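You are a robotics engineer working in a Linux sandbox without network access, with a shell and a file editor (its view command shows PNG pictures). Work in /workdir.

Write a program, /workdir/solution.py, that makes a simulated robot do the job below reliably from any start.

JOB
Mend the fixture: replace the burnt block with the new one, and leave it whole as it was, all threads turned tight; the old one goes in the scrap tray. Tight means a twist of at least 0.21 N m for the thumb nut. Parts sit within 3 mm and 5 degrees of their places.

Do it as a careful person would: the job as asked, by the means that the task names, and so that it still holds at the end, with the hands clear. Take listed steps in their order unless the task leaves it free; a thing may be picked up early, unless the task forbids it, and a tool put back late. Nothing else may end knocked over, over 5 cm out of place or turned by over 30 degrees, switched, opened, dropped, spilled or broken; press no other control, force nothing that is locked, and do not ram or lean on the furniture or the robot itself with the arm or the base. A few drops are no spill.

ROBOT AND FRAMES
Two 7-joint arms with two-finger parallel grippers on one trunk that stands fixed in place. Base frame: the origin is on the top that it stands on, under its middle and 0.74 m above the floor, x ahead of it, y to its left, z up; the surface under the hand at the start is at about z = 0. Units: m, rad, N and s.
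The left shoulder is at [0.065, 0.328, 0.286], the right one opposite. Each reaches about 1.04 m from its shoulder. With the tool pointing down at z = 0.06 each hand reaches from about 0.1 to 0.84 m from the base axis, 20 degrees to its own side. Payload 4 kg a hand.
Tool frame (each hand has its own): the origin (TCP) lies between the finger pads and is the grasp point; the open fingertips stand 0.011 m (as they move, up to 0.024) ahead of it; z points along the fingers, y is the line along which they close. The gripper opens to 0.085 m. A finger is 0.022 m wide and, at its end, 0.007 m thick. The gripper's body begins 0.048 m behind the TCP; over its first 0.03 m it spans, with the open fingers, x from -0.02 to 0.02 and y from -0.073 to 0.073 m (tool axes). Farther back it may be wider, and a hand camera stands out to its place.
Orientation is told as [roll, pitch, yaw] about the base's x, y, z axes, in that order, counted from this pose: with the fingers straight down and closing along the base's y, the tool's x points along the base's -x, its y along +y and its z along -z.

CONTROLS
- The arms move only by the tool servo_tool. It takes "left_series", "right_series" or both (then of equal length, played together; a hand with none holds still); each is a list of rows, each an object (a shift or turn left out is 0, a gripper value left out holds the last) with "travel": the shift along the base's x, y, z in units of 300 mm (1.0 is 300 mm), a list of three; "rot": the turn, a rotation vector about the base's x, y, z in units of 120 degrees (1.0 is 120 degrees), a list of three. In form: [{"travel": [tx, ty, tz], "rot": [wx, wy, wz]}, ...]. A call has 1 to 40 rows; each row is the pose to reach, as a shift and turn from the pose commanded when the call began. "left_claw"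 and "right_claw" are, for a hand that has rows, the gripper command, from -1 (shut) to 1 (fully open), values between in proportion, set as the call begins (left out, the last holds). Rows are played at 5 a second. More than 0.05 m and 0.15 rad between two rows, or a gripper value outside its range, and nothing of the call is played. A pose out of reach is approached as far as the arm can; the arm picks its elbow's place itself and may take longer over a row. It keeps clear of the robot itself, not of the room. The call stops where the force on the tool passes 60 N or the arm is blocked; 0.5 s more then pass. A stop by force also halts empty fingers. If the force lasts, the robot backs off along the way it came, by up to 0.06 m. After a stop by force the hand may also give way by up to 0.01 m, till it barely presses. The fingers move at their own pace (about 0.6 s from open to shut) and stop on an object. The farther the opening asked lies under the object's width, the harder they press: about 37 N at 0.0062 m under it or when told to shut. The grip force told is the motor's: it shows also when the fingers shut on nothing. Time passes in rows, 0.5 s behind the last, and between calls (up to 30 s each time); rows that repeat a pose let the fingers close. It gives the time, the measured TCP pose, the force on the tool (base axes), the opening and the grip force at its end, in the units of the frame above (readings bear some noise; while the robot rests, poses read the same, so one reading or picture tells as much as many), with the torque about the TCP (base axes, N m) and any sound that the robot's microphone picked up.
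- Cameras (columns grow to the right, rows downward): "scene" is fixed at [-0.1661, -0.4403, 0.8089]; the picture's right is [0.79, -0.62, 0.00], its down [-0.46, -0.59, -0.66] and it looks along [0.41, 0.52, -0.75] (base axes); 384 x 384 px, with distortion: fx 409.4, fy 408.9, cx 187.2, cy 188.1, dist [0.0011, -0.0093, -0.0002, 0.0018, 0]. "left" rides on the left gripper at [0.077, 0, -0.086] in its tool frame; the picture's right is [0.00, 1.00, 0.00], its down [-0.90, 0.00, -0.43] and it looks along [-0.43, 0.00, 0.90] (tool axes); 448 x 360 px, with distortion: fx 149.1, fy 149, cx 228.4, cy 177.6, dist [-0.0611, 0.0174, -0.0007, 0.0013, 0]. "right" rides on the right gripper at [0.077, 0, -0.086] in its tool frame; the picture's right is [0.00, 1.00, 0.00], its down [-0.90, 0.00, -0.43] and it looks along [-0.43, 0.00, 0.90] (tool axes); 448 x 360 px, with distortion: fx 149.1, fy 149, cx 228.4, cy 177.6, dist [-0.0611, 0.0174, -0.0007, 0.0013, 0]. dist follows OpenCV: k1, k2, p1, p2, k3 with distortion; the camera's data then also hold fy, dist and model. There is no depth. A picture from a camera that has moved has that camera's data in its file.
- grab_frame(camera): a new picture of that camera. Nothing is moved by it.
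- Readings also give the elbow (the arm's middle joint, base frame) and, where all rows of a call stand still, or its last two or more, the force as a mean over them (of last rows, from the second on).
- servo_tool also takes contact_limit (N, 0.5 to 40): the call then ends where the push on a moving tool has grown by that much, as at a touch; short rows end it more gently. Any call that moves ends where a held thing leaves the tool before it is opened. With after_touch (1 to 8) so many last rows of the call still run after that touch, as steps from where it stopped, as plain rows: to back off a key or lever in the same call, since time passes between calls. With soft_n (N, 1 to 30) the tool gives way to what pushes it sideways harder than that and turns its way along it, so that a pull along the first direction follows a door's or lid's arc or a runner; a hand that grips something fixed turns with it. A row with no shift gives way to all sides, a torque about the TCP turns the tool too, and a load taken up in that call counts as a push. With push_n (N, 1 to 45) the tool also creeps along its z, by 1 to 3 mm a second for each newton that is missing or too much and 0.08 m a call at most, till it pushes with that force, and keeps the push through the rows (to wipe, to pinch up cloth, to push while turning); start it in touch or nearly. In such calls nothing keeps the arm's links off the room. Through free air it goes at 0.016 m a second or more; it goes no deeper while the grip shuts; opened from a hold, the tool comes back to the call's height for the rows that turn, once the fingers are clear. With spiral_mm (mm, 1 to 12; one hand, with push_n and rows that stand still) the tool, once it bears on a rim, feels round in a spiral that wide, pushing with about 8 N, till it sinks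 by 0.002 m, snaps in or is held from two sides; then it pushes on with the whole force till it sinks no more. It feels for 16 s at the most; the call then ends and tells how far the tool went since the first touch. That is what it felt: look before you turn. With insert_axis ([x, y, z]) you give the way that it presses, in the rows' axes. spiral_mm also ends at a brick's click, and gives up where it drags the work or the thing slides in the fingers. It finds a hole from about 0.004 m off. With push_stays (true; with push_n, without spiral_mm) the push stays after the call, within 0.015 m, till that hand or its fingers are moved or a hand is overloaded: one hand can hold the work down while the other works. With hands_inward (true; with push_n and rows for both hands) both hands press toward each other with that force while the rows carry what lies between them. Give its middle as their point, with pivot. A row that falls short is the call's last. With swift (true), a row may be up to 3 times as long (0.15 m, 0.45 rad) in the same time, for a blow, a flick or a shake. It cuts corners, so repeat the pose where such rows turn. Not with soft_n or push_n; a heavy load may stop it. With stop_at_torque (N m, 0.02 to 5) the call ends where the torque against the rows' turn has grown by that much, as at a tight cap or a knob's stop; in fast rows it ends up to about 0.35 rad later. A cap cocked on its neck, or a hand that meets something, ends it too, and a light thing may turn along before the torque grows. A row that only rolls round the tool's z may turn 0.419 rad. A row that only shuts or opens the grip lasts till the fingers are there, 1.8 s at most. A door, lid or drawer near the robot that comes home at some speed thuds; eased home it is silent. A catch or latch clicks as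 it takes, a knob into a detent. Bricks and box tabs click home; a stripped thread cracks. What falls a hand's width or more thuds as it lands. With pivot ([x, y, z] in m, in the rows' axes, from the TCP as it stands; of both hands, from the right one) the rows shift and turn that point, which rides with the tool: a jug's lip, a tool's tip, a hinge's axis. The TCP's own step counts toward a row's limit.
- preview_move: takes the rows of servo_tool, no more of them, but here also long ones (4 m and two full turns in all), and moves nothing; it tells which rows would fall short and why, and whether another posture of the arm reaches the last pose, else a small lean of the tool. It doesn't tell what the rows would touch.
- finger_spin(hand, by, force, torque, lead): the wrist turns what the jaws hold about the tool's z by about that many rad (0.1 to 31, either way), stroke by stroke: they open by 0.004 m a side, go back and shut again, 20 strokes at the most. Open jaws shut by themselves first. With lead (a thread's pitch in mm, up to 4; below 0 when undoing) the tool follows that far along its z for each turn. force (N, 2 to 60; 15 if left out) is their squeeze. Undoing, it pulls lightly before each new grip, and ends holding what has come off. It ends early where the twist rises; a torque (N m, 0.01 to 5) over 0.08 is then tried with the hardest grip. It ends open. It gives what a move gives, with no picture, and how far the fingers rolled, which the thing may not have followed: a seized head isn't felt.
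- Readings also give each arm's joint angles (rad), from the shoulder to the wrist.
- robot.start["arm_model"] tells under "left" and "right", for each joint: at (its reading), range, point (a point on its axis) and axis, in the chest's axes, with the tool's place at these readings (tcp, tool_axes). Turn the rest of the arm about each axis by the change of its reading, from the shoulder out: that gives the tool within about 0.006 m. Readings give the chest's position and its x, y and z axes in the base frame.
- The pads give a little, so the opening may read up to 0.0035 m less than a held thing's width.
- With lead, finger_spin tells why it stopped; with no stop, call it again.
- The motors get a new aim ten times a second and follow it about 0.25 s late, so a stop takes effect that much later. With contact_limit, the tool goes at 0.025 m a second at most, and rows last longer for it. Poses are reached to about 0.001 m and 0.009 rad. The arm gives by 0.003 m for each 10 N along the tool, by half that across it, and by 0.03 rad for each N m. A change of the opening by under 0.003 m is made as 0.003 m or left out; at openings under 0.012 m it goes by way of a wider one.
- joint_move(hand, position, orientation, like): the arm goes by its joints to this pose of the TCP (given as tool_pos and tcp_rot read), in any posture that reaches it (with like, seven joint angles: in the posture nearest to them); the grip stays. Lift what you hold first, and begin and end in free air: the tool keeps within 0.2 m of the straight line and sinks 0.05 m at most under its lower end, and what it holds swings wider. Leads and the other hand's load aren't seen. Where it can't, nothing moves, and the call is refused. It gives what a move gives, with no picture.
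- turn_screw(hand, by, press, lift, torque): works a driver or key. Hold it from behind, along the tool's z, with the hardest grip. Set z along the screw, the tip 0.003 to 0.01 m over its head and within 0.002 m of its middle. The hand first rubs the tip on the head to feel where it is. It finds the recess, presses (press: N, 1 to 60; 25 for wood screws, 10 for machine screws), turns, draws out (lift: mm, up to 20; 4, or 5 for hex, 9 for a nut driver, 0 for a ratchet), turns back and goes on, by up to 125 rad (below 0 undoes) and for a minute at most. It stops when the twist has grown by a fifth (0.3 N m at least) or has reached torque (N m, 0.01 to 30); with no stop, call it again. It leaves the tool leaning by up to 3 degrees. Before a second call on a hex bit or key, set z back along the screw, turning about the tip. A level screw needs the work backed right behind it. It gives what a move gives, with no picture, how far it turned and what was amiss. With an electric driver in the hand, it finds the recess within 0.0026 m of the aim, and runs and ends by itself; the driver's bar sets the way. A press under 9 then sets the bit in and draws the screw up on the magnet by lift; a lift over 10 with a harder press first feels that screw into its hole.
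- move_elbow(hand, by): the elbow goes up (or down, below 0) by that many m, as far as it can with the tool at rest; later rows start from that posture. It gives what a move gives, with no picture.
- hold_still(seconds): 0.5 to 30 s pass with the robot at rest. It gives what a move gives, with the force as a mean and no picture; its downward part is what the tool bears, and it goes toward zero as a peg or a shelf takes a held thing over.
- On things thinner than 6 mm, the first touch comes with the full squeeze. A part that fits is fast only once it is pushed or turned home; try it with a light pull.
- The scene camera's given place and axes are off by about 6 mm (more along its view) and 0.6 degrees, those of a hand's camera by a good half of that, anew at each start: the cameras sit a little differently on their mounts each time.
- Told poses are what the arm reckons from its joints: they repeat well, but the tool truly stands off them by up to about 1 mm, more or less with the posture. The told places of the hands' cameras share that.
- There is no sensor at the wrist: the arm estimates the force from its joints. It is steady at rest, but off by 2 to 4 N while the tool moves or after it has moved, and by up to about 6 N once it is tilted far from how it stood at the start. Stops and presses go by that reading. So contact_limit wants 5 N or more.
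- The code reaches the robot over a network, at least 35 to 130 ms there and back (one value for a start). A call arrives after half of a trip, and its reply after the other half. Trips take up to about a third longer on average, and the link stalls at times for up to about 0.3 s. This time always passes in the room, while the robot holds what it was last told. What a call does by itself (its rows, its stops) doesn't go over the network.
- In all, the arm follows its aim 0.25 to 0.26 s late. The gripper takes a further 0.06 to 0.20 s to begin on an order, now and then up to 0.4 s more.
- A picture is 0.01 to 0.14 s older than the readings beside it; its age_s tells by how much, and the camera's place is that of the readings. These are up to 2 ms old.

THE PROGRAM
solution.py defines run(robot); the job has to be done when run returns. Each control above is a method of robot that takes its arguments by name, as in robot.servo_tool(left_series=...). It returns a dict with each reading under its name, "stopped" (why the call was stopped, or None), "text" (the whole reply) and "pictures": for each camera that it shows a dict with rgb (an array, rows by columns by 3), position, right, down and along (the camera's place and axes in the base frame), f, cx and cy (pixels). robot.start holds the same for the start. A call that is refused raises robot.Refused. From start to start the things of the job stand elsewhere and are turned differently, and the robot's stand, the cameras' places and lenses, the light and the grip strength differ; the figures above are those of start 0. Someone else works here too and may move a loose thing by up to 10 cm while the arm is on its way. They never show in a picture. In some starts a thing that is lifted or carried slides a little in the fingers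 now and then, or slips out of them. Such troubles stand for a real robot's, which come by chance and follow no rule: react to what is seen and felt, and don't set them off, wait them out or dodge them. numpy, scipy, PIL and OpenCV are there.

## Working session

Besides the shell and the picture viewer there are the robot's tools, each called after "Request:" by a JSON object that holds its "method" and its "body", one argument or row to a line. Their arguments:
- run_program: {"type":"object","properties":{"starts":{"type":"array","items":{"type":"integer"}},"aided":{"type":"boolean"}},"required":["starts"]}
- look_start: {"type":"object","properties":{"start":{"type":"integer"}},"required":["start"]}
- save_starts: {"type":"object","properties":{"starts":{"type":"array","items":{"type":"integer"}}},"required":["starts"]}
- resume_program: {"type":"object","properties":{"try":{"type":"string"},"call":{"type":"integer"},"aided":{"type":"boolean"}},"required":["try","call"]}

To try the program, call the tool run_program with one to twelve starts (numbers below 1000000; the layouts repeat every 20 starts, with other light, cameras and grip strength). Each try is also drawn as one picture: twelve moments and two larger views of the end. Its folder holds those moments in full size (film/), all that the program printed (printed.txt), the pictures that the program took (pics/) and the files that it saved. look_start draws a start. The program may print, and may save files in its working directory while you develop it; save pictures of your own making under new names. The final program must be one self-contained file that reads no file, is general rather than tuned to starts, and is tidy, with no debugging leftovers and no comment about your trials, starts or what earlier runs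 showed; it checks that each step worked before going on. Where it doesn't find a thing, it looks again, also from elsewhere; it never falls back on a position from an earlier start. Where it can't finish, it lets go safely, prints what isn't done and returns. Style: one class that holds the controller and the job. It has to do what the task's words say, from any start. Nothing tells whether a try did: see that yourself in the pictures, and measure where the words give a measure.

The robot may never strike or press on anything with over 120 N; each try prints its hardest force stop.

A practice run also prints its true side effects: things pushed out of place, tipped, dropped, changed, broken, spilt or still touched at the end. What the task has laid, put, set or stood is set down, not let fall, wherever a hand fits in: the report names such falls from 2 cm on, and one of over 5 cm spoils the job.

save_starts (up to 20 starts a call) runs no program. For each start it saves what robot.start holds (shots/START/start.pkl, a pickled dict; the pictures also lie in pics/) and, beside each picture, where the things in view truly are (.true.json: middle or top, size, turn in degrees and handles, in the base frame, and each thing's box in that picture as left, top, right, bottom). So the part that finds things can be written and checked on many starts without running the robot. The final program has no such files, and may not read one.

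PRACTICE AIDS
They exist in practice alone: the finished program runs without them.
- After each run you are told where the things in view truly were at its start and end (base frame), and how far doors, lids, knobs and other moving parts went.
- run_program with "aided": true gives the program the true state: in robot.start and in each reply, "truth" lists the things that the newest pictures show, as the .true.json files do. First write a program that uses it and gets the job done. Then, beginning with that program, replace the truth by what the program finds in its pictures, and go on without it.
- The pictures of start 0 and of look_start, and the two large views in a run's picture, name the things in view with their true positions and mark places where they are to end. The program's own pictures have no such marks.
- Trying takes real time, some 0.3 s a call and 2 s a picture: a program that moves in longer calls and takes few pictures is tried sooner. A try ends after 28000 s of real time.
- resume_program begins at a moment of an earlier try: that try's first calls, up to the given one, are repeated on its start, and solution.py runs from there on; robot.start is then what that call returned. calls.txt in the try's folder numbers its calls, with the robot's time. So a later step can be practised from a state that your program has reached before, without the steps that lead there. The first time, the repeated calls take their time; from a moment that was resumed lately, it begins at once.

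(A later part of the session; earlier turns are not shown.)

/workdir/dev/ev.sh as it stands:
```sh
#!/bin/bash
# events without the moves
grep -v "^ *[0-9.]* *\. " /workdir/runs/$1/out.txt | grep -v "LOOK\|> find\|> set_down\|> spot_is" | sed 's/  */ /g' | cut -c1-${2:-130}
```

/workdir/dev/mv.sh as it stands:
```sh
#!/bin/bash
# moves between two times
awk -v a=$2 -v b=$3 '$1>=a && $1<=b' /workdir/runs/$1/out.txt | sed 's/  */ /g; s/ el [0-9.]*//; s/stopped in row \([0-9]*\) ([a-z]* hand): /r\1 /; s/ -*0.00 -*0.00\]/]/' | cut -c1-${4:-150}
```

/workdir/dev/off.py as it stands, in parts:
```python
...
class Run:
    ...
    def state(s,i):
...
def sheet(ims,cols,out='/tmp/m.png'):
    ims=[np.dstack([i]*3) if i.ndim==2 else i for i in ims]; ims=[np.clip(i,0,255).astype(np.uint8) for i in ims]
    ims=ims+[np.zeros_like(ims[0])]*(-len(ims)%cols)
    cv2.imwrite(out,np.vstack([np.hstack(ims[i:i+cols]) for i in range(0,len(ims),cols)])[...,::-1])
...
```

View /workdir/runs/023_start11/film.png

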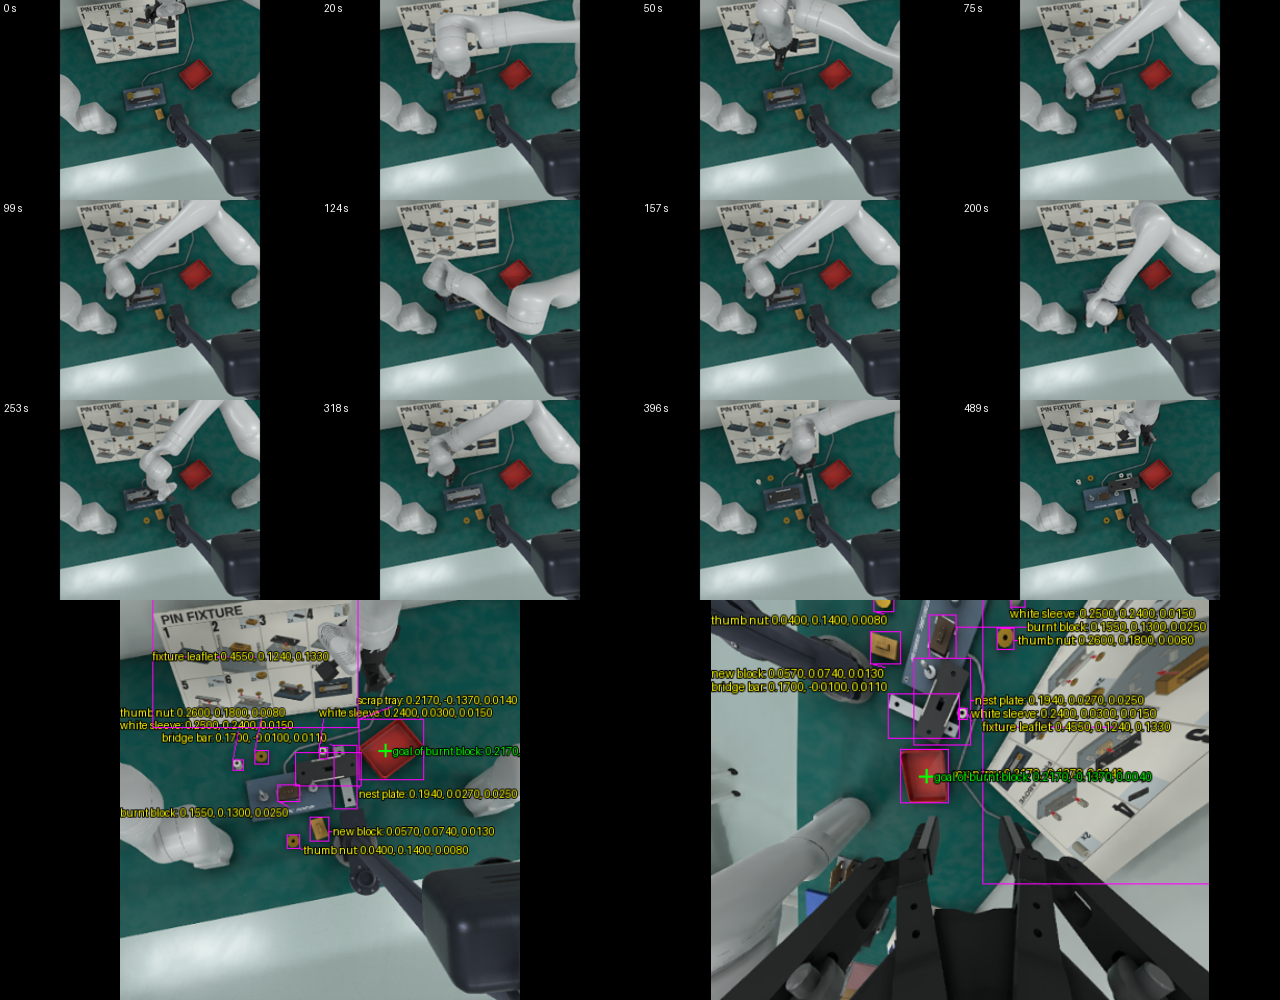

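```bash
cd /workdir; python dev/sum.py 023; ls runs/023_start11/film; dev/ev.sh 023_start11 | tail -70
```

```text
== 023_start0  | 945.0  END real 1469
   43.9 FIXTURE [204.7 129.7] 90.18 cam [2.5 0.3 -1.5] [-0.04 0.32 -0.28] E [-0.3 -0.3 0.0] yaw 0.2 tilt 0/0
   mounts block:0 plate:1 sleeve:1 sleeve:1 bar:0 nut:0 nut:0 | spins 5.253T 0.035T 4.992T 0.541T | picks 14 overviews 3
== 023_start1  | 974.5  END real 1454
   44.1 FIXTURE [205.8 230.1] 90.0 cam [-0.2 3.0 3.4] [-0.21 -0.35 0.01] E [0.8 0.1 0.0] yaw -0.0 tilt 0/0
   mounts block:0 plate:0 sleeve:0 sleeve:1 bar:1 nut:0 nut:0 | spins 4.992T 0.192T 5.463T 0.192T | picks 14 overviews 3
== 023_start11 Stopped: there is no room to grip the nest plate. Not done: take off a nest plate; put the burnt block in the  | 488.5  END real 703
   44.3 FIXTURE [154.8 130.3] 89.99 cam [-3.8 0.5 -0.4] [-0.40 0.27 0.10] E [-0.2 0.3 0.0] yaw -0.0 tilt 0/0
   mounts  | spins  | picks 7 overviews 7
   odd: 411.9 heard: thud']; 478.3 REACH
== 023_start12 Stopped: there is no room to reach into the tray. Not done: put the burnt block in the tray; fit a new block;  | 495.6  END real 744
   43.2 FIXTURE [105.3 130.0] 89.81 cam [2.4 2.7 -6.7] [-0.10 0.01 0.30] E [0.3 0.0 0.0] yaw -0.2 tilt 0/0
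   mounts  | spins  | picks 7 overviews 3
== 023_start15  | 889.5  END real 1357
   43.3 FIXTURE [204.9 80.2] 90.01 cam [-1.7 1.1 0.3] [0.09 0.05 -0.00] E [-0.1 0.2 0.0] yaw 0.0 tilt 0/0
   mounts block:0 plate:1 sleeve:0 sleeve:0 bar:0 nut:0 nut:0 | spins 4.992T 0.942T 5.62T 0.192T | picks 15 overviews 3
   odd: 719.9 pick
== 023_start16  | 963.8  END real 1548
   45.0 FIXTURE [204.6 130.3] 90.13 cam [-1.2 -2.8 0.4] [-0.27 0.03 -0.02] E [-0.4 0.3 0.0] yaw 0.1 tilt 0/0
   mounts block:0 plate:0 sleeve:0 sleeve:0 bar:0 nut:0 nut:0 | spins 4.992T 0.646T 4.992T 8.814T | picks 14 overviews 3
== 023_start19  | 1146.4  END real 1652
   43.1 FIXTURE [205.5 130.3] 90.1 cam [1.6 -3.0 2.4] [-0.02 -0.20 0.01] E [0.5 0.3 0.0] yaw 0.1 tilt 0/0
   mounts block:0 block:0 plate:0 sleeve:1 sleeve:1 bar:0 nut:0 nut:0 | spins 9.652? 11.345T 0.681T 12.008? 5.707T 0.017T | picks 16 overviews 3
   odd: 421.9 pick; 656.1 REACH; 665.0 REACH; 676.3 REACH; 688.0 REACH; 699.3 REACH; 710.8 REACH; 722.7 REACH; 929.2 REACH; 940.1 REACH; 951.0 REACH; 962.3 REACH; 971.6 REACH; 982.6 REACH; 994.1 REACH
== 023_start2  | 907.8  END real 1352
   43.3 FIXTURE [205.3 129.9] 90.03 cam [-0.3 -2.7 1.4] [0.19 -0.19 0.21] E [0.3 -0.1 0.0] yaw 0.0 tilt 0/0
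   mounts block:0 plate:0 sleeve:0 sleeve:0 bar:0 nut:0 nut:0 | spins 4.974T 0.192T 4.992T 0.96T | picks 15 overviews 3
   odd: 483.4 pick
== 023_start3 Stopped: there is no room to grip the thumb nut. Not done: fit a thumb nut; check the finished job | 770.2  END real 1160
   44.5 FIXTURE [204.9 129.9] 90.02 cam [0.1 2.9 0.6] [0.07 -0.14 -0.00] E [-0.1 -0.1 0.0] yaw 0.0 tilt 0/0
   mounts block:0 plate:1 sleeve:0 sleeve:2 bar:0 nut:0 | spins 5.62T 0.035T | picks 15 overviews 3
   odd: 766.8 pick
== 023_start5  | 978.1  END real 1513
   43.2 FIXTURE [155.2 129.8] 89.95 cam [-0.4 -3.7 -1.5] [-0.19 0.02 0.10] E [0.2 -0.2 0.0] yaw -0.1 tilt 0/0
   mounts block:0 block:0 plate:0 sleeve:0 sleeve:0 bar:0 nut:0 nut:0 | spins 4.992T 0.367T 5.393T 0.785T | picks 15 overviews 3
   odd: 464.8 spot_is_free; 464.8 spot_is_free; 464.8 spot_is_free; 464.8 spot_is_free
== 023_start7  | 928.0  END real 1391
   43.5 FIXTURE [204.8 129.6] 89.96 cam [-0.9 -1.6 -6.4] [0.34 -0.01 -0.14] E [-0.2 -0.4 -0.0] yaw -0.0 tilt 0/0
   mounts block:0 block:0 plate:1 sleeve:0 sleeve:0 bar:0 nut:0 nut:0 | spins 4.992T 0.663T 4.992T 0.017T | picks 15 overviews 3
== 023_start9  | 996.0  END real 1503
   45.4 FIXTURE [204.0 130.7] 90.19 cam [1.5 -0.3 1.7] [-0.20 0.14 -0.07] E [-1.0 0.7 0.0] yaw 0.2 tilt 0/0
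   mounts block:0 block:0 plate:0 sleeve:2 sleeve:1 bar:0 nut:0 nut:0 | spins 4.992T 0.384T 4.992T 0.017T | picks 17 overviews 3
   odd: 657.0 pick; 667.5 pick
00_0s.png
01_20s.png
02_50s.png
03_75s.png
04_99s.png
05_124s.png
06_157s.png
07_200s.png
08_253s.png
09_318s.png
10_396s.png
11_489s.png
 411.9 > detect nest plate
 411.9 2 fit nest plate 0.54 at [197.5 53.6 12.0] moved [-0.9 -4.0 0.0] E [1.5 28.6 -8.0] yaw -1.0 tilt 0/6
 411.9 2 fit nest plate 0.00 at [-21.4 -134.6 -0.0] moved [13.8 13.3 -0.0] E [-217.4 -159.6 -20.0] yaw 2.1 tilt 0/6
 411.9 < detect FALSE
 415.1 fit nest plate 0.25 at [218.1 -19.3 -0.0] moved [-9.8 5.2 -0.0] E [24.1 -46.3 -20.0] yaw 2.2 tilt 0/6
 415.1 > detect nest plate
 415.1 2 fit nest plate 0.39 at [60.8 -354.4 0.0] moved [3.7 -10.8 0.0] E [-133.2 -381.4 -20.0] yaw 18.1 tilt 0/6
 415.1 2 fit nest plate 0.32 at [646.0 -472.2 -0.0] moved [-3.3 -2.6 -0.0] E [452.0 -499.2 -20.0] yaw 62.9 tilt 0/6
 415.1 < detect FALSE
 418.4 fit nest plate 0.27 at [223.1 -20.2 -0.0] moved [-4.8 4.2 -0.0] E [29.1 -47.2 -20.0] yaw -0.8 tilt 0/6
 418.4 > detect nest plate
 418.4 2 fit nest plate 0.52 at [195.2 51.7 12.0] moved [10.3 -7.7 0.0] E [1.2 24.7 -8.0] yaw 0.2 tilt 0/6
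 418.4 2 fit nest plate 0.25 at [-41.3 -98.2 -0.0] moved [-7.5 9.8 -0.0] E [-235.3 -125.2 -20.0] yaw 1.6 tilt 0/6
 418.4 < detect FALSE
 418.4 > overview 
 426.1 fit nest plate 0.14 at [224.0 -29.0 -0.0] moved [-3.9 -4.6 -0.0] E [30.0 -56.0 -20.0] yaw 1.1 tilt 0/6
 426.1 > detect nest plate
 426.1 2 fit nest plate 0.52 at [195.8 47.4 12.0] moved [7.9 -9.8 0.0] E [1.8 20.4 -8.0] yaw 0.6 tilt 0/6
 426.1 2 fit nest plate 0.22 at [627.7 -540.6 -0.0] moved [-32.3 7.9 -0.0] E [433.7 -567.6 -20.0] yaw 4.4 tilt 0/6
 426.1 < detect FALSE
 433.7 fit nest plate 0.05 at [224.0 -31.0 -0.0] moved [-3.9 -6.5 -0.0] E [30.0 -58.0 -20.0] yaw 1.6 tilt 0/6
 433.7 > detect nest plate
 433.7 1 fit nest plate 0.51 at [194.3 54.2 12.0] moved [11.0 -4.0 0.0] E [0.3 27.2 -8.0] yaw -1.3 tilt 0/6
 433.7 < detect FALSE
 438.8 fit nest plate 0.28 at [220.4 -23.0 -0.0] moved [-7.5 1.5 -0.0] E [26.4 -50.0 -20.0] yaw 1.1 tilt 0/6
 438.8 > detect nest plate
 438.8 4 fit nest plate 0.43 at [200.5 46.5 12.0] moved [5.9 -10.4 -0.0] E [6.5 19.5 -8.0] yaw 7.4 tilt 0/6
 438.8 4 fit nest plate 0.37 at [216.3 39.6 0.0] moved [6.2 -7.5 0.0] E [22.3 12.6 -20.0] yaw 4.5 tilt 0/6
 438.8 < detect FALSE
 438.8 > overview 
 448.5 fit nest plate 0.09 at [216.5 -26.0 0.0] moved [-11.4 -1.6 0.0] E [22.5 -53.0 -20.0] yaw 1.1 tilt 0/6
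 448.5 > detect nest plate
 448.5 4 fit nest plate 0.33 at [-119.4 -203.8 0.0] moved [-8.6 16.1 0.0] E [-313.4 -230.8 -20.0] yaw 2.7 tilt 0/6
 448.5 4 fit nest plate 0.29 at [169.3 45.1 12.0] moved [-5.3 9.2 0.0] E [-24.7 18.1 -8.0] yaw 61.1 tilt 0/6
 448.5 < detect FALSE
 456.2 fit nest plate 0.14 at [226.1 -32.6 -0.0] moved [-1.8 -8.1 -0.0] E [32.1 -59.6 -20.0] yaw -1.0 tilt 0/6
 456.2 > detect nest plate
 456.2 2 fit nest plate 0.50 at [196.3 48.7 12.0] moved [7.4 -7.1 0.0] E [2.3 21.7 -8.0] yaw 1.3 tilt 0/6
 456.2 2 fit nest plate 0.38 at [383.7 178.5 -0.0] moved [-22.2 9.0 -0.0] E [189.7 151.5 -20.0] yaw -0.2 tilt 0/6
 456.2 < detect FALSE
 460.0 fit nest plate 0.26 at [218.2 -19.3 -0.0] moved [-9.7 5.2 -0.0] E [24.2 -46.3 -20.0] yaw 0.6 tilt 0/6
 460.0 > detect nest plate
 460.0 2 fit nest plate 0.26 at [646.8 -313.7 -0.0] moved [-5.8 -6.8 -0.0] E [452.8 -340.7 -20.0] yaw 74.3 tilt 0/6
 460.0 2 fit nest plate 0.10 at [70.5 -314.8 -0.0] moved [6.5 22.4 -0.0] E [-123.5 -341.8 -20.0] yaw -65.6 tilt 0/6
 460.0 < detect FALSE
 460.0 > overview 
 469.1 fit nest plate 0.11 at [219.1 -18.5 0.0] moved [-8.8 5.9 0.0] E [25.1 -45.5 -20.0] yaw 2.9 tilt 0/6
 469.1 > detect nest plate
 469.1 4 fit nest plate 0.42 at [-4.1 -476.2 0.0] moved [-10.2 1.6 0.0] E [-198.1 -503.2 -20.0] yaw -27.8 tilt 0/6
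 469.1 4 fit nest plate 0.35 at [188.6 48.9 12.0] moved [6.2 -7.3 0.0] E [-5.4 21.9 -8.0] yaw 8.8 tilt 0/6
 469.1 < detect FALSE
 472.2 fit nest plate 0.01 at [224.7 -16.2 -0.0] moved [-3.2 8.3 -0.0] E [30.7 -43.2 -20.0] yaw 4.3 tilt 0/6
 472.2 > detect nest plate
 472.2 1 fit nest plate 0.09 at [110.3 -470.6 0.0] moved [-5.2 -13.2 0.0] E [-83.7 -497.6 -20.0] yaw 10.1 tilt 0/6
 472.2 < detect FALSE
 477.1 fit nest plate 0.00 at [227.9 -24.5 0.0] moved [0.0 0.0 0.0] E [33.9 -51.5 -20.0] yaw 2.1 tilt 0/6
 477.1 > detect nest plate
 477.1 < detect FALSE
 477.1 > overview 
 482.9 fit nest plate 0.16 at [217.4 -24.1 0.0] moved [-10.5 0.4 0.0] E [23.4 -51.1 -20.0] yaw 0.3 tilt 0/6
 482.9 > detect nest plate
 482.9 3 fit nest plate 0.50 at [192.8 52.0 12.0] moved [6.4 -5.8 0.0] E [-1.2 25.0 -8.0] yaw -2.8 tilt 0/6
 482.9 3 fit nest plate 0.16 at [407.1 -42.0 -0.0] moved [2.3 5.3 -0.0] E [213.1 -69.0 -20.0] yaw 39.1 tilt 0/6
 482.9 < detect FALSE
 486.7 fit nest plate 0.18 at [218.1 -22.7 -0.0] moved [-9.8 1.8 -0.0] E [24.1 -49.7 -20.0] yaw -2.7 tilt 0/6
 486.7 > detect nest plate
 486.7 1 fit nest plate 0.56 at [193.6 52.3 12.0] moved [9.4 -4.3 0.0] E [-0.4 25.3 -8.0] yaw -2.0 tilt 0/6
 486.7 > pick nest plate
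 486.7 > withdraw 
 488.5 END real 703
```

```bash
cd /workdir; for a in "15 705 735" "2 474 490" "9 645 672" "5 455 500"; do set -- $a; echo "=== $1"; dev/mv.sh 023_start$1 $2 $3 135 | grep -v LOOK | head -32; done
```

```text
=== 15
 712.3 . 1 to [204.9 20.1 100.8] [0.44] err [0.0 0.0 0.0] [0 0 0] F [1 0 -0] gap [42.8] q7 1.309 
 712.3 > find thumb nut
 713.5 . 3 to [204.9 20.1 145.0] [0.44] err [-0.1 0.1 0.0] [0 0 0] F [0 0 -2] gap [42.8] q7 1.365 
 713.5 fit thumb nut 0.94 at [205.0 19.9 76.0] moved [0.1 -0.4 -0.0] E [-0.0 -0.1 0.5] yaw 0.0 tilt 0/0
 713.5 > put_on thumb nut
 713.5 > find thumb nut
 717.6 . 17 to [100.4 120.6 145.0] [-1.61] err [-0.2 -0.2 0.2] [4 -0 -4] F [1 -0 -1] gap [42.8] q7 -0.562 
 717.6 fit thumb nut 0.90 at [100.0 120.7 0.0] moved [-0.4 0.1 0.0] E [0.0 -0.3 -0.5] yaw 0.0 tilt 0/0
 717.6 > pick thumb nut
 718.8 . 2 to [100.0 120.7 145.0] [-1.61] err [0.3 -0.4 0.1] [5 -0 -4] F [1 -0 -1] gap [42.8] q7 -0.562 
 719.9 . 3 to [100.0 120.7 55.5] [-1.61] err [-0.0 -0.0 -0.6] [3 -4 3] F [1 0 -2] gap [42.8] q7 -0.672 
 719.9 fit thumb nut 0.00 at [100.0 120.6 0.0] moved [-0.1 -0.1 0.0] E [-17.0 -78.4 -0.5] yaw 0.0 tilt 0/0
 719.9 < pick FALSE
 719.9 > find thumb nut
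 721.4 . 4 to [100.0 120.7 145.0] [-1.61] err [-0.3 0.1 0.7] [5 -2 2] F [1 -0 -1] gap [42.8] q7 -0.559 
 721.4 fit thumb nut 0.00 at [100.0 120.7 0.0] moved [0.0 0.0 0.0] E [-17.0 -78.3 -0.5] yaw 0.0 tilt 0/0
 721.4 > detect thumb nut
 721.4 6 fit thumb nut 0.89 at [117.0 199.4 -0.0] moved [-3.2 -0.1 -0.0] E [0.0 0.4 -0.5] yaw 0.0 tilt 0/0
 721.4 6 fit thumb nut 0.89 at [117.0 199.4 -0.0] moved [-3.2 -0.1 -0.0] E [0.0 0.4 -0.5] yaw -0.0 tilt 0/0
 721.4 > pick thumb nut
 724.5 . 11 to [117.0 199.4 145.0] [-2.41] err [-0.0 -0.1 -0.4] [3 -4 2] F [1 -2 -1] gap [42.8] q7 -1.154 
 725.7 . 3 to [117.0 199.4 55.5] [-2.41] err [0.4 -0.6 -0.4] [3 -4 2] F [-1 -0 -1] gap [42.8] q7 -1.225 
 725.7 fit thumb nut 0.90 at [117.2 199.4 -0.0] moved [0.2 -0.0 -0.0] E [0.2 0.4 -0.5] yaw 0.0 tilt 0/0
 726.7 . 2 to [117.2 199.4 55.5] [-2.41] err [0.2 -0.5 -0.2] [3 -1 1] F [-1 -1 -1] gap [42.8] q7 -1.225 
 728.7 . 6 to [117.2 199.4 25.5] [-2.41] err [0.3 0.2 0.1] [3 -1 1] F [0 -0 -2] gap [42.8] q7 -1.243 
 729.9 . 1 to [117.2 199.4 25.5] [-2.41] err [0.2 0.2 0.2] [3 -1 1] F [-0 -0 -2] gap [29.5] q7 -1.243 
=== 2
 476.0 . 11 to [205.3 129.9 47.5] [-1.57] err [0.2 -0.2 2.0] [4 -1 -3] F [0 -2 6] gap [56.0] q7 -0.253 
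 477.3 . 1 to [205.3 129.9 49.0] [-1.57] err [0.2 -0.2 0.5] [4 -1 -3] F [-0 0 1] gap [70.4] q7 -0.253 
 478.8 . 5 to [205.3 129.9 145.0] [-1.57] err [0.1 0.2 0.8] [4 -1 -3] F [0 1 -1] gap [70.4] q7 -0.161 
 478.8 > find nest plate
 478.8 fit nest plate 0.69 at [205.5 129.6 27.9] moved [0.3 -0.3 -0.1] E [0.5 -0.4 -0.1] yaw 0.3 tilt 0/0
 478.8 > put_on sleeve
 478.8 > find sleeve
 480.7 . 5 to [289.6 20.0 145.0] [-1.85] err [0.1 -0.1 0.4] [7 2 -8] F [-0 1 1] gap [70.4] q7 -0.145 
 480.7 fit sleeve 0.90 at [289.7 20.4 0.0] moved [0.1 0.4 0.0] E [-0.3 0.4 0.0] yaw 0.0 tilt 0/0
 480.7 > pick sleeve
 482.2 . 2 to [289.7 20.4 145.0] [-1.85] err [-0.1 -0.1 0.3] [7 0 -7] F [-0 1 1] gap [34.4] q7 -0.147 
 483.4 . 3 to [289.7 20.4 69.8] [-1.85] err [0.0 0.3 -0.1] [6 -4 -5] F [-0 -0 0] gap [34.4] q7 -0.265 
 483.4 fit sleeve 0.00 at [288.9 23.1 0.0] moved [-0.8 2.6 -0.0] E [9.9 -25.9 0.0] yaw 0.0 tilt 0/0
 483.4 < pick FALSE
 483.4 > find sleeve
 484.9 . 4 to [289.7 20.4 145.0] [-1.85] err [0.0 -0.0 0.5] [6 -2 -6] F [-1 -1 0] gap [34.4] q7 -0.152 
 484.9 fit sleeve 0.00 at [285.3 23.2 0.0] moved [-4.4 2.7 -0.0] E [6.3 -25.8 0.0] yaw 0.0 tilt 0/0
 484.9 > detect sleeve
 484.9 18 fit sleeve 0.84 at [279.1 48.7 0.0] moved [-2.3 -0.2 0.0] E [0.1 -0.3 0.0] yaw 0.0 tilt 0/0
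 484.9 18 fit sleeve 0.84 at [279.1 48.7 0.0] moved [-2.3 -0.2 0.0] E [0.1 -0.3 0.0] yaw -0.0 tilt 0/0
 484.9 > pick sleeve
 488.7 . 13 to [279.1 48.7 145.0] [-2.97] err [0.3 -0.1 -0.1] [1 -1 2] F [-1 -0 1] gap [34.4] q7 -1.134 
 489.9 . 3 to [279.1 48.7 69.8] [-2.97] err [0.2 -0.0 0.0] [3 -1 2] F [-0 0 0] gap [34.4] q7 -1.194 
 489.9 fit sleeve 0.92 at [279.8 49.3 0.0] moved [0.7 0.6 0.0] E [0.8 0.3 0.0] yaw -0.0 tilt 0/0
=== 9
 645.3 . 3 to [204.0 131.3 145.0] [-1.57] err [0.3 0.6 1.1] [7 -0 -7] F [0 -0 -0] gap [39.9] q7 0.41 
 645.3 > find bridge bar
 645.3 fit bridge bar 0.95 at [204.0 131.3 54.0] moved [0.0 0.6 0.0] E [-1.0 0.3 0.0] yaw 0.7 tilt 0/0
 645.3 > put_on thumb nut
 645.3 > find thumb nut
 647.4 . 5 to [309.9 180.2 145.0] [-1.72] err [0.6 0.1 -0.2] [4 -4 -2] F [-0 -1 -1] gap [39.9] q7 0.426 
 647.4 fit thumb nut 0.94 at [309.6 180.3 -0.0] moved [-0.3 0.2 -0.0] E [-1.4 0.3 -0.5] yaw 0.0 tilt 0/0
 647.4 > pick thumb nut
 649.1 . 2 to [309.6 180.3 145.0] [-1.72] err [-0.3 0.3 0.4] [3 -2 -3] F [0 -1 -1] gap [44.1] q7 0.424 
 650.4 . 3 to [309.6 180.3 55.5] [-1.72] err [-0.1 -0.0 0.6] [3 -4 -2] F [0 -1 2] gap [44.1] q7 0.436 
 650.4 fit thumb nut 0.95 at [309.8 180.1 -0.0] moved [0.2 -0.2 0.0] E [-1.2 0.1 -0.5] yaw 0.0 tilt 0/0
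 651.6 . 2 to [309.8 180.1 55.5] [-1.72] err [-0.3 0.3 0.7] [3 -2 -3] F [0 -1 2] gap [44.1] q7 0.436 
 653.6 . 6 to [309.8 180.1 25.5] [-1.72] err [0.1 0.2 -0.2] [3 -4 -2] F [0 0 0] gap [44.1] q7 0.44 
 654.9 . 1 to [309.8 180.1 25.5] [-1.72] err [0.1 0.3 0.1] [3 -2 -3] F [0 0 1] gap [29.1] q7 0.44 
 657.0 . 13 to [309.8 180.1 145.0] [-1.72] err [-0.1 0.8 -79.1] [3 -2 -3] F [-0 -2 0] gap [22.5] q7 0.445 STOP r5 the held thing left t
 657.0 < pick FALSE
 657.0 > find thumb nut
 658.5 . 4 to [309.7 180.9 145.0] [-1.72] err [0.0 0.2 0.4] [0 0 0] F [1 -1 -0] gap [22.5] q7 0.419 
 658.5 fit thumb nut 0.94 at [309.3 181.7 -0.0] moved [-0.4 1.1 -0.0] E [-1.7 0.7 -0.5] yaw 0.0 tilt 0/0
 658.5 > pick thumb nut
 659.9 . 2 to [309.3 181.7 145.0] [-1.72] err [-0.6 0.6 0.2] [-1 -2 -3] F [0 -1 -1] gap [44.4] q7 0.417 
 661.1 . 3 to [309.3 181.7 55.5] [-1.72] err [0.1 -0.5 -0.0] [-1 -4 -2] F [0 -0 0] gap [44.4] q7 0.443 
 661.1 fit thumb nut 0.95 at [309.6 181.4 -0.0] moved [0.3 -0.3 -0.0] E [-1.4 0.4 -0.5] yaw 0.0 tilt 0/0
 662.3 . 2 to [309.6 181.4 55.5] [-1.72] err [-0.2 -0.1 0.2] [-1 -2 -3] F [0 -0 0] gap [44.4] q7 0.443 
 664.4 . 6 to [309.6 181.4 25.5] [-1.72] err [-0.0 0.3 -0.2] [-1 -4 -2] F [0 -0 1] gap [44.4] q7 0.447 
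 665.6 . 1 to [309.6 181.4 25.5] [-1.72] err [0.1 0.3 -0.1] [-1 -4 -2] F [1 -0 1] gap [29.1] q7 0.447 
 667.5 . 13 to [309.6 181.4 145.0] [-1.72] err [0.2 1.0 -83.5] [-1 -0 -3] F [-0 -2 1] gap [22.5] q7 0.435 STOP r4 the held thing left t
 667.5 < pick FALSE
 667.5 > find thumb nut
 669.0 . 4 to [309.8 182.4 145.0] [-1.72] err [-0.3 -0.4 0.3] [0 -2 0] F [1 -0 -0] gap [22.5] q7 0.408 
 669.0 fit thumb nut 0.96 at [307.7 181.2 -0.0] moved [-2.1 -1.0 -0.0] E [-1.3 0.2 -0.5] yaw 0.0 tilt 0/0
 669.0 > pick thumb nut
=== 5
 456.2 . 1 to [238.4 167.1 27.8] [-0.67 0.15 0.20] err [1.0 0.2 1.8] [2 -3 -0] F [0 -4 6] gap [48.1] q7 0.714 
 461.6 . 13 to [238.4 167.1 145.0] [-0.67 0.15 0.20] err [0.1 -0.4 0.4] [1 -2 -1] F [0 -2 1] gap [48.1] q7 0.773 
 461.6 > mount new block
 461.6 > lay_aside new block
 464.8 . 13 to [240.0 26.2 145.0] [-1.57 0.25 -0.00] err [0.5 0.1 0.2] [-0 -4 -2] F [2 -2 1] gap [48.1] q7 -0.052 
 464.8 > spot_is_free new block
 464.8 < spot_is_free FALSE
 464.8 > spot_is_free new block
 464.8 < spot_is_free FALSE
 464.8 > spot_is_free new block
 464.8 < spot_is_free FALSE
 464.8 > spot_is_free new block
 464.8 < spot_is_free FALSE
 464.8 > set_down new block
 466.6 . 3 to [240.0 26.2 79.5] [-1.57 0.25 -0.00] err [0.0 -0.8 -0.0] [1 -4 -2] F [1 -1 -1] gap [48.1] q7 -0.215 
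 469.0 . 8 to [240.0 26.2 39.5] [-1.57 0.25 -0.00] err [0.3 -0.3 -0.0] [1 -4 -2] F [1 -2 2] gap [48.1] q7 -0.323 
 470.8 . 6 to [240.0 26.2 26.5] [-1.57 0.25 -0.00] err [0.2 0.3 3.3] [1 -2 0] F [2 -1 3] gap [48.1] q7 -0.347 STOP r6 the force on the 
 471.7 . 2 to [240.2 26.5 27.4] [-1.57 0.25 -0.00] err [0.0 0.1 2.2] [0 0 0] F [2 -2 8] gap [48.1] q7 -0.346 
 473.0 . 1 to [240.2 26.5 29.1] [-1.57 0.25 -0.00] err [0.4 -0.2 0.5] [0 0 0] F [2 -2 3] gap [62.1] q7 -0.344 
 474.5 . 5 to [240.2 26.5 145.0] [-1.57 0.25 -0.00] err [-0.3 -0.2 -0.7] [0 0 0] F [1 -2 0] gap [62.1] q7 -0.042 
 474.5 > find new block
 474.5 fit new block 0.86 at [239.8 30.5 0.0] moved [-0.2 0.5 0.0] E [-0.2 -0.5 -0.5] yaw 0.1 tilt 0/0
 474.5 > pick new block
 478.6 . 17 to [239.8 30.5 145.0] [0.00] err [0.1 0.1 -0.2] [3 -0 3] F [1 -2 3] gap [43.9] q7 1.211 
 479.8 . 3 to [239.8 30.5 63.1] [0.00] err [-0.1 0.2 -0.5] [3 -0 3] F [-1 -2 1] gap [43.9] q7 1.079 
 479.8 fit new block 0.92 at [240.2 30.3 0.0] moved [0.4 -0.2 0.0] E [0.2 -0.7 -0.5] yaw -0.0 tilt 0/0
 480.8 . 2 to [240.2 30.3 63.1] [0.00] err [0.6 0.3 -0.3] [2 -0 3] F [-0 -3 2] gap [43.9] q7 1.08 
 482.9 . 7 to [240.2 30.3 28.1] [0.00] err [-0.1 0.1 -0.4] [2 -0 3] F [0 -3 3] gap [43.9] q7 1.023 
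 484.5 . 1 to [240.2 30.3 28.1] [0.00] err [0.0 0.1 -0.2] [2 -0 3] F [0 -3 3] gap [29.9] q7 1.023 
 489.9 . 13 to [240.2 30.3 145.0] [0.00] err [-0.5 -0.7 -0.5] [2 -0 3] F [1 -3 1] gap [29.9] q7 1.21 
 489.9 > mount new block
 493.1 . 13 to [155.2 129.8 145.0] [-1.57] err [0.2 -0.1 -0.3] [5 2 0] F [1 -2 1] gap [29.9] q7 -0.291 
```

```bash
cd /workdir; dev/mv.sh 023_start11 396 412 150; for s in 5 7 9 19; do echo == $s; dev/ev.sh 023_start$s | grep -A8 "put_on new block" | cut -c1-120; done
```

```text
 396.1 . 5 to [240.5 29.6 145.0] [-2.13] err [-0.6 0.1 -0.1] [0 0 0] F [-0 1 -0] gap [34.5] q7 -0.48 
 396.1 > find sleeve
 396.1 LOOK 29
 396.1 fit sleeve 0.95 at [240.2 30.1 0.0] moved [0.2 0.1 0.0] E [-0.8 0.1 0.0] yaw 0.0 tilt 0/0
 396.1 > take_off nest plate
 396.1 > find nest plate
 397.9 . 5 to [154.8 130.3 145.0] [-1.86] err [-0.4 0.5 0.1] [0 -1 2] F [-0 0 -1] gap [34.5] q7 -0.508 
 397.9 LOOK 30
 397.9 fit nest plate 0.78 at [154.6 129.6 27.9] moved [-0.2 -0.7 -0.1] E [-0.4 -0.4 -0.1] yaw 0.0 tilt 0/0
 397.9 > pick nest plate
 399.8 . 5 to [154.8 130.3 145.0] [-1.57] err [-0.4 0.3 -0.1] [4 -2 2] F [0 0 -0] gap [70.5] q7 -0.26 
 404.4 . 18 to [154.8 130.3 49.0] [-1.57] err [-0.1 0.6 -0.5] [2 -2 2] F [-2 -0 0] gap [70.5] q7 -0.354 
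 405.5 . 1 to [154.8 130.3 49.0] [-1.57] err [-0.0 0.5 -0.2] [2 -2 -0] F [-2 -1 0] gap [56.1] q7 -0.354 
 410.1 . 11 to [154.8 130.3 145.0] [-1.57] err [-0.3 1.0 0.0] [2 -2 2] F [-2 -1 -3] gap [56.1] q7 -0.257 
 410.1 > lay_aside nest plate
 411.9 . 13 to [340.0 -258.8 145.0] [-1.57] err [-112.1 235.5 0.4] [2 2 0] F [-2 2 -2] gap [47.1] q7 0.002 STOP r5 the held thing left the tool; the c
 411.9 > find nest plate
 411.9 LOOK 31
 411.9 fit nest plate 0.23 at [219.7 -17.0 0.0] moved [-8.2 7.4 0.0] E [23.7 -42.0 -20.0] yaw 3.9 tilt 0/6
 411.9 > detect nest plate
 411.9 2 fit nest plate 0.54 at [197.5 53.6 12.0] moved [-0.9 -4.0 0.0] E [1.5 28.6 -8.0] yaw -1.0 tilt 0/6
 411.9 2 fit nest plate 0.00 at [-21.4 -134.6 -0.0] moved [13.8 13.3 -0.0] E [-217.4 -159.6 -20.0] yaw 2.1 tilt 0/6
 411.9 < detect FALSE
== 5
 445.4 > put_on new block
 447.9 fit new block 0.96 at [236.0 169.2 0.0] moved [0.2 0.2 0.0] E [0.0 0.2 -0.5] yaw -0.2 tilt 0/0
 447.9 > pick new block
 451.6 fit new block 0.96 at [235.9 169.0 0.1] moved [-0.1 -0.2 0.0] E [-0.1 0.0 -0.4] yaw -0.3 tilt 0/0
 461.6 > mount new block
 461.6 > lay_aside new block
 464.8 < spot_is_free FALSE
 464.8 < spot_is_free FALSE
 464.8 < spot_is_free FALSE
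== 7
 420.3 > put_on new block
 424.0 fit new block 0.95 at [110.7 201.5 0.0] moved [-0.1 0.5 0.0] E [-0.3 -0.5 -0.5] yaw 0.3 tilt 0/0
 424.0 > pick new block
 427.7 fit new block 0.99 at [110.8 201.3 0.0] moved [0.1 -0.2 0.0] E [-0.2 -0.7 -0.5] yaw 0.3 tilt 0/0
 438.2 > mount new block
 438.2 > lay_aside new block
 451.3 fit new block 0.99 at [409.6 -220.4 0.0] moved [-0.4 -0.4 0.0] E [-0.4 -0.4 -0.5] yaw -0.0 tilt 0/0
 451.3 > pick new block
 454.5 fit new block 0.97 at [409.5 -220.1 0.0] moved [-0.1 0.3 0.0] E [-0.5 -0.1 -0.5] yaw 0.1 tilt 0/0
== 9
 436.2 > put_on new block
 439.2 fit new block 0.88 at [72.0 101.5 0.0] moved [0.5 0.5 0.0] E [-1.0 0.5 -0.5] yaw 0.4 tilt 0/0
 439.2 > pick new block
 442.8 fit new block 0.95 at [72.0 101.0 0.1] moved [0.0 -0.5 0.0] E [-1.0 -0.0 -0.4] yaw 0.6 tilt 0/0
 455.2 > mount new block
 455.2 > lay_aside new block
 468.1 fit new block 0.93 at [390.8 -59.4 0.0] moved [0.8 0.6 0.0] E [-1.2 1.6 -0.5] yaw 0.2 tilt 0/0
 468.1 > pick new block
 471.7 fit new block 0.92 at [391.0 -59.9 0.1] moved [0.2 -0.5 0.0] E [-1.0 1.1 -0.4] yaw 0.3 tilt 0/0
== 19
 413.1 > put_on new block
 415.9 fit new block 0.98 at [125.8 227.5 0.0] moved [0.3 1.7 0.0] E [0.8 0.5 -0.5] yaw -0.3 tilt 0/0
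 415.9 > pick new block
 421.9 fit new block 0.12 at [130.1 227.8 0.0] moved [4.3 0.4 -0.0] E [5.1 -36.2 -0.5] yaw -0.7 tilt 0/0
 421.9 < pick FALSE
 427.4 fit new block 0.13 at [130.1 228.1 0.0] moved [4.3 0.7 0.0] E [5.1 -35.9 -0.5] yaw 0.4 tilt 0/0
 427.4 > detect new block
 427.4 10 fit new block 0.97 at [126.3 264.2 0.0] moved [-2.7 -2.0 0.0] E [1.3 0.2 -0.5] yaw -0.3 tilt 0/0
 427.4 10 fit new block 0.52 at [139.3 256.5 24.0] moved [2.4 -9.7 0.0] E [2.1 -7.9 11.0] yaw -83.7 tilt 90/0
```

```bash
cd /workdir; ls shots/0 shots/0/pics; python - <<'E'
import json,glob,numpy as np,cv2
tiles=[]
for s in range(20):
    T={}
    for f in glob.glob(f'shots/{s}/pics/*.true.json'):
        d=json.load(open(f)); d=d if isinstance(d,list) else d.get('things',d)
        for t in d:
            if 'centre' in t: T[(t['name'],round(t['centre'][1],2))]=t
    if s==0: print([ (t['name'],t['centre'],t['size'],t['yaw']) for t in T.values()])
    im=np.full((220,300,3),255,np.uint8); P=lambda p:(int(150-p[1]*250),int(190-p[0]*250))
    for t in T.values():
        c,(l,w),a=np.array(t['centre'][:2]),t['size'][:2],np.radians(t['yaw'])
        R=np.array([[np.cos(a),-np.sin(a)],[np.sin(a),np.cos(a)]])
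        pts=[P(c+R@(np.array(k)*[l/2,w/2])) for k in ((1,1),(-1,1),(-1,-1),(1,-1))]
        col={'scrap tray':(0,0,255),'new block':(0,160,255)}.get(t['name'],(90,90,90))
        cv2.polylines(im,[np.array(pts)],True,col,1)
    for c,r in (((0.06,0.33),0.05),((0.06,-0.33),0.05),((0,0),0.045)): cv2.circle(im,P(c),int(r*250),(0,0,0),1)
    cv2.putText(im,str(s),(3,15),0,0.5,(0,0,0)); cv2.rectangle(im,(0,0),(299,219),(200,200,200))
    tiles.append(im)
cv2.imwrite('/tmp/m.png',np.vstack([np.hstack(tiles[i:i+5]) for i in range(0,20,5)]))
E
```

```text
shots/0:
pics
start.pkl

shots/0/pics:
000_left.json
000_left.png
000_left.true.json
000_right.json
000_right.png
000_right.true.json
000_scene.json
000_scene.png
000_scene.true.json
[('new block', [0.192, -0.017, 0.013], [0.048, 0.03, 0.025], 38.0), ('nest plate', [0.205, 0.13, 0.033], [0.152, 0.056, 0.01], -90.0), ('bridge bar', [0.205, 0.13, 0.065], [0.152, 0.026, 0.022], -90.0), ('white sleeve', [0.205, 0.19, 0.051], [0.02, 0.02, 0.03], -90.0), ('white sleeve', [0.205, 0.07, 0.051], [0.02, 0.02, 0.03], -90.0), ('thumb nut', [0.205, 0.19, 0.083], [0.03, 0.03, 0.015], -90.0), ('thumb nut', [0.205, 0.07, 0.083], [0.03, 0.03, 0.015], -90.0), ('burnt block', [0.205, 0.13, 0.025], [0.048, 0.03, 0.025], -90.0), ('fixture leaflet', [0.5, 0.174, 0.133], [0.42, 0.193, 0.265], -84.0), ('scrap tray', [0.145, -0.2, 0.014], [0.13, 0.1, 0.028], -93.0)]
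```

View /tmp/m.png

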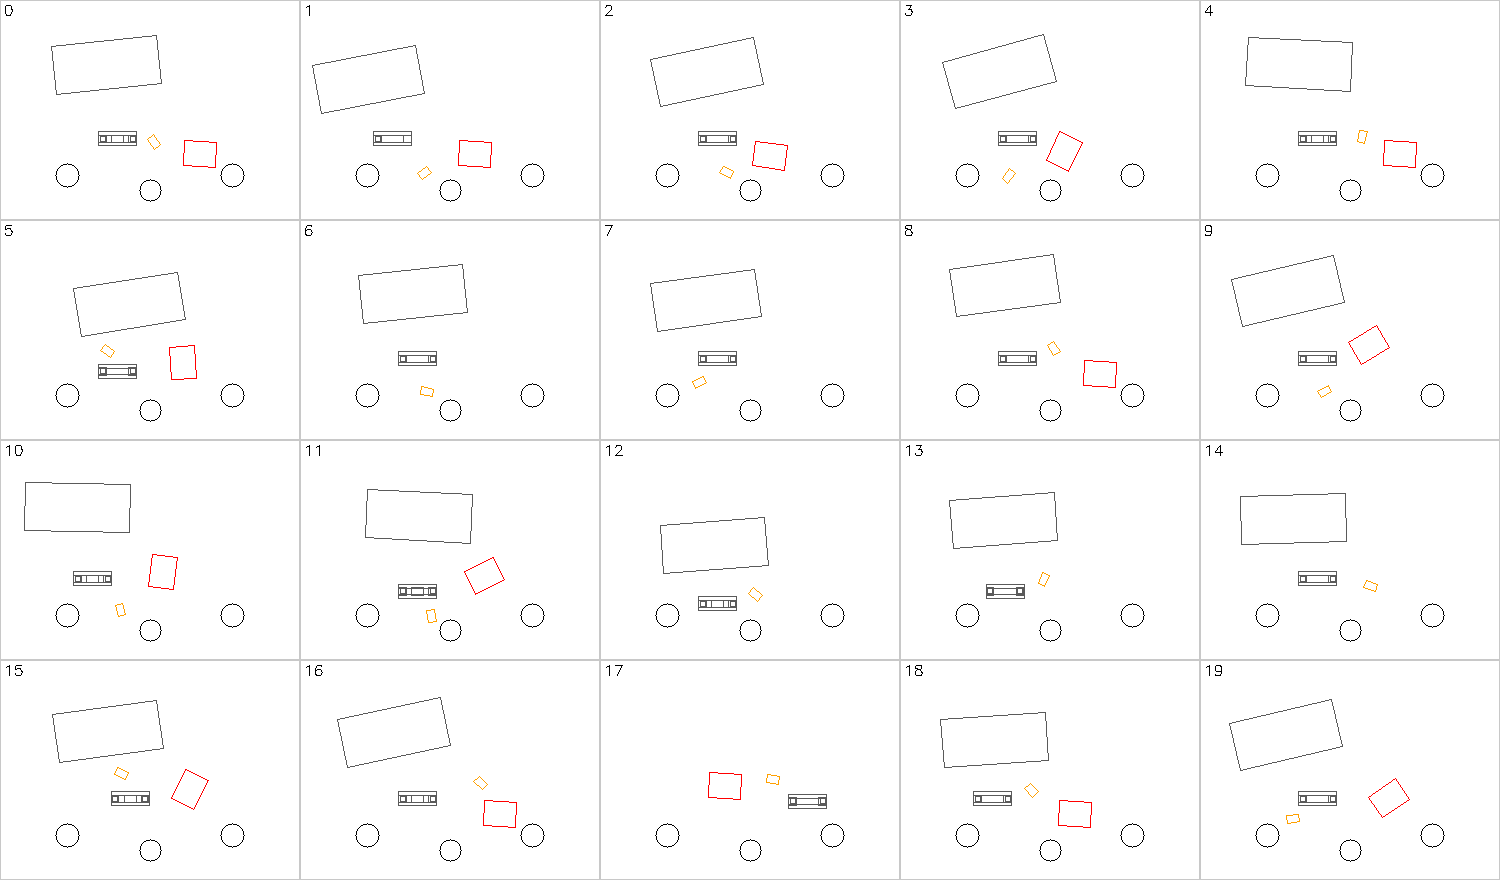

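```bash
cd /workdir; cat > /tmp/a.py <<'E'
import sys; sys.path.insert(0,'/workdir/dev')
from off import *
R=Run('023_start11')
print([(i,round(l['time']),np.round(l['aim'][:4],2).tolist()) for i,l in enumerate(R.L) if i>=31])
ims=[]
for i in (31,33,35,37):
    m,v,l=R.state(i); ims+=[v.image*1.4,v.colours['grey']*v.open*255,v.colours['pale']*v.open*255]
sheet(ims,3)
E
python /tmp/a.py
```

```text
[(31, 412, [0.23, -0.02, 0.15, -1.57]), (32, 415, [-0.04, -0.15, 0.14, -1.36]), (33, 418, [0.2, 0.06, 0.14, -1.41]), (34, 421, [0.24, 0.1, 0.32, -1.96]), (35, 426, [0.23, -0.02, 0.14, -0.06]), (36, 434, [0.18, 0.06, 0.14, -4.14]), (37, 439, [-0.09, 0.15, 0.14, -1.73]), (38, 443, [0.3, -0.08, 0.32, -1.73]), (39, 448, [0.23, -0.02, 0.14, -3.75]), (40, 456, [0.19, 0.06, 0.14, 0.44]), (41, 460, [-0.03, -0.14, 0.14, -1.16]), (42, 466, [0.4, -0.1, 0.32, -3.14]), (43, 469, [0.23, -0.02, 0.14, -2.95]), (44, 472, [0.02, -0.12, 0.14, -2.28]), (45, 477, [-0.13, 0.35, 0.14, -3.4]), (46, 478, [-0.14, 0.35, 0.17, -3.41]), (47, 483, [0.23, -0.02, 0.14, -2.47]), (48, 487, [0.28, -0.05, 0.14, -1.14])]
```

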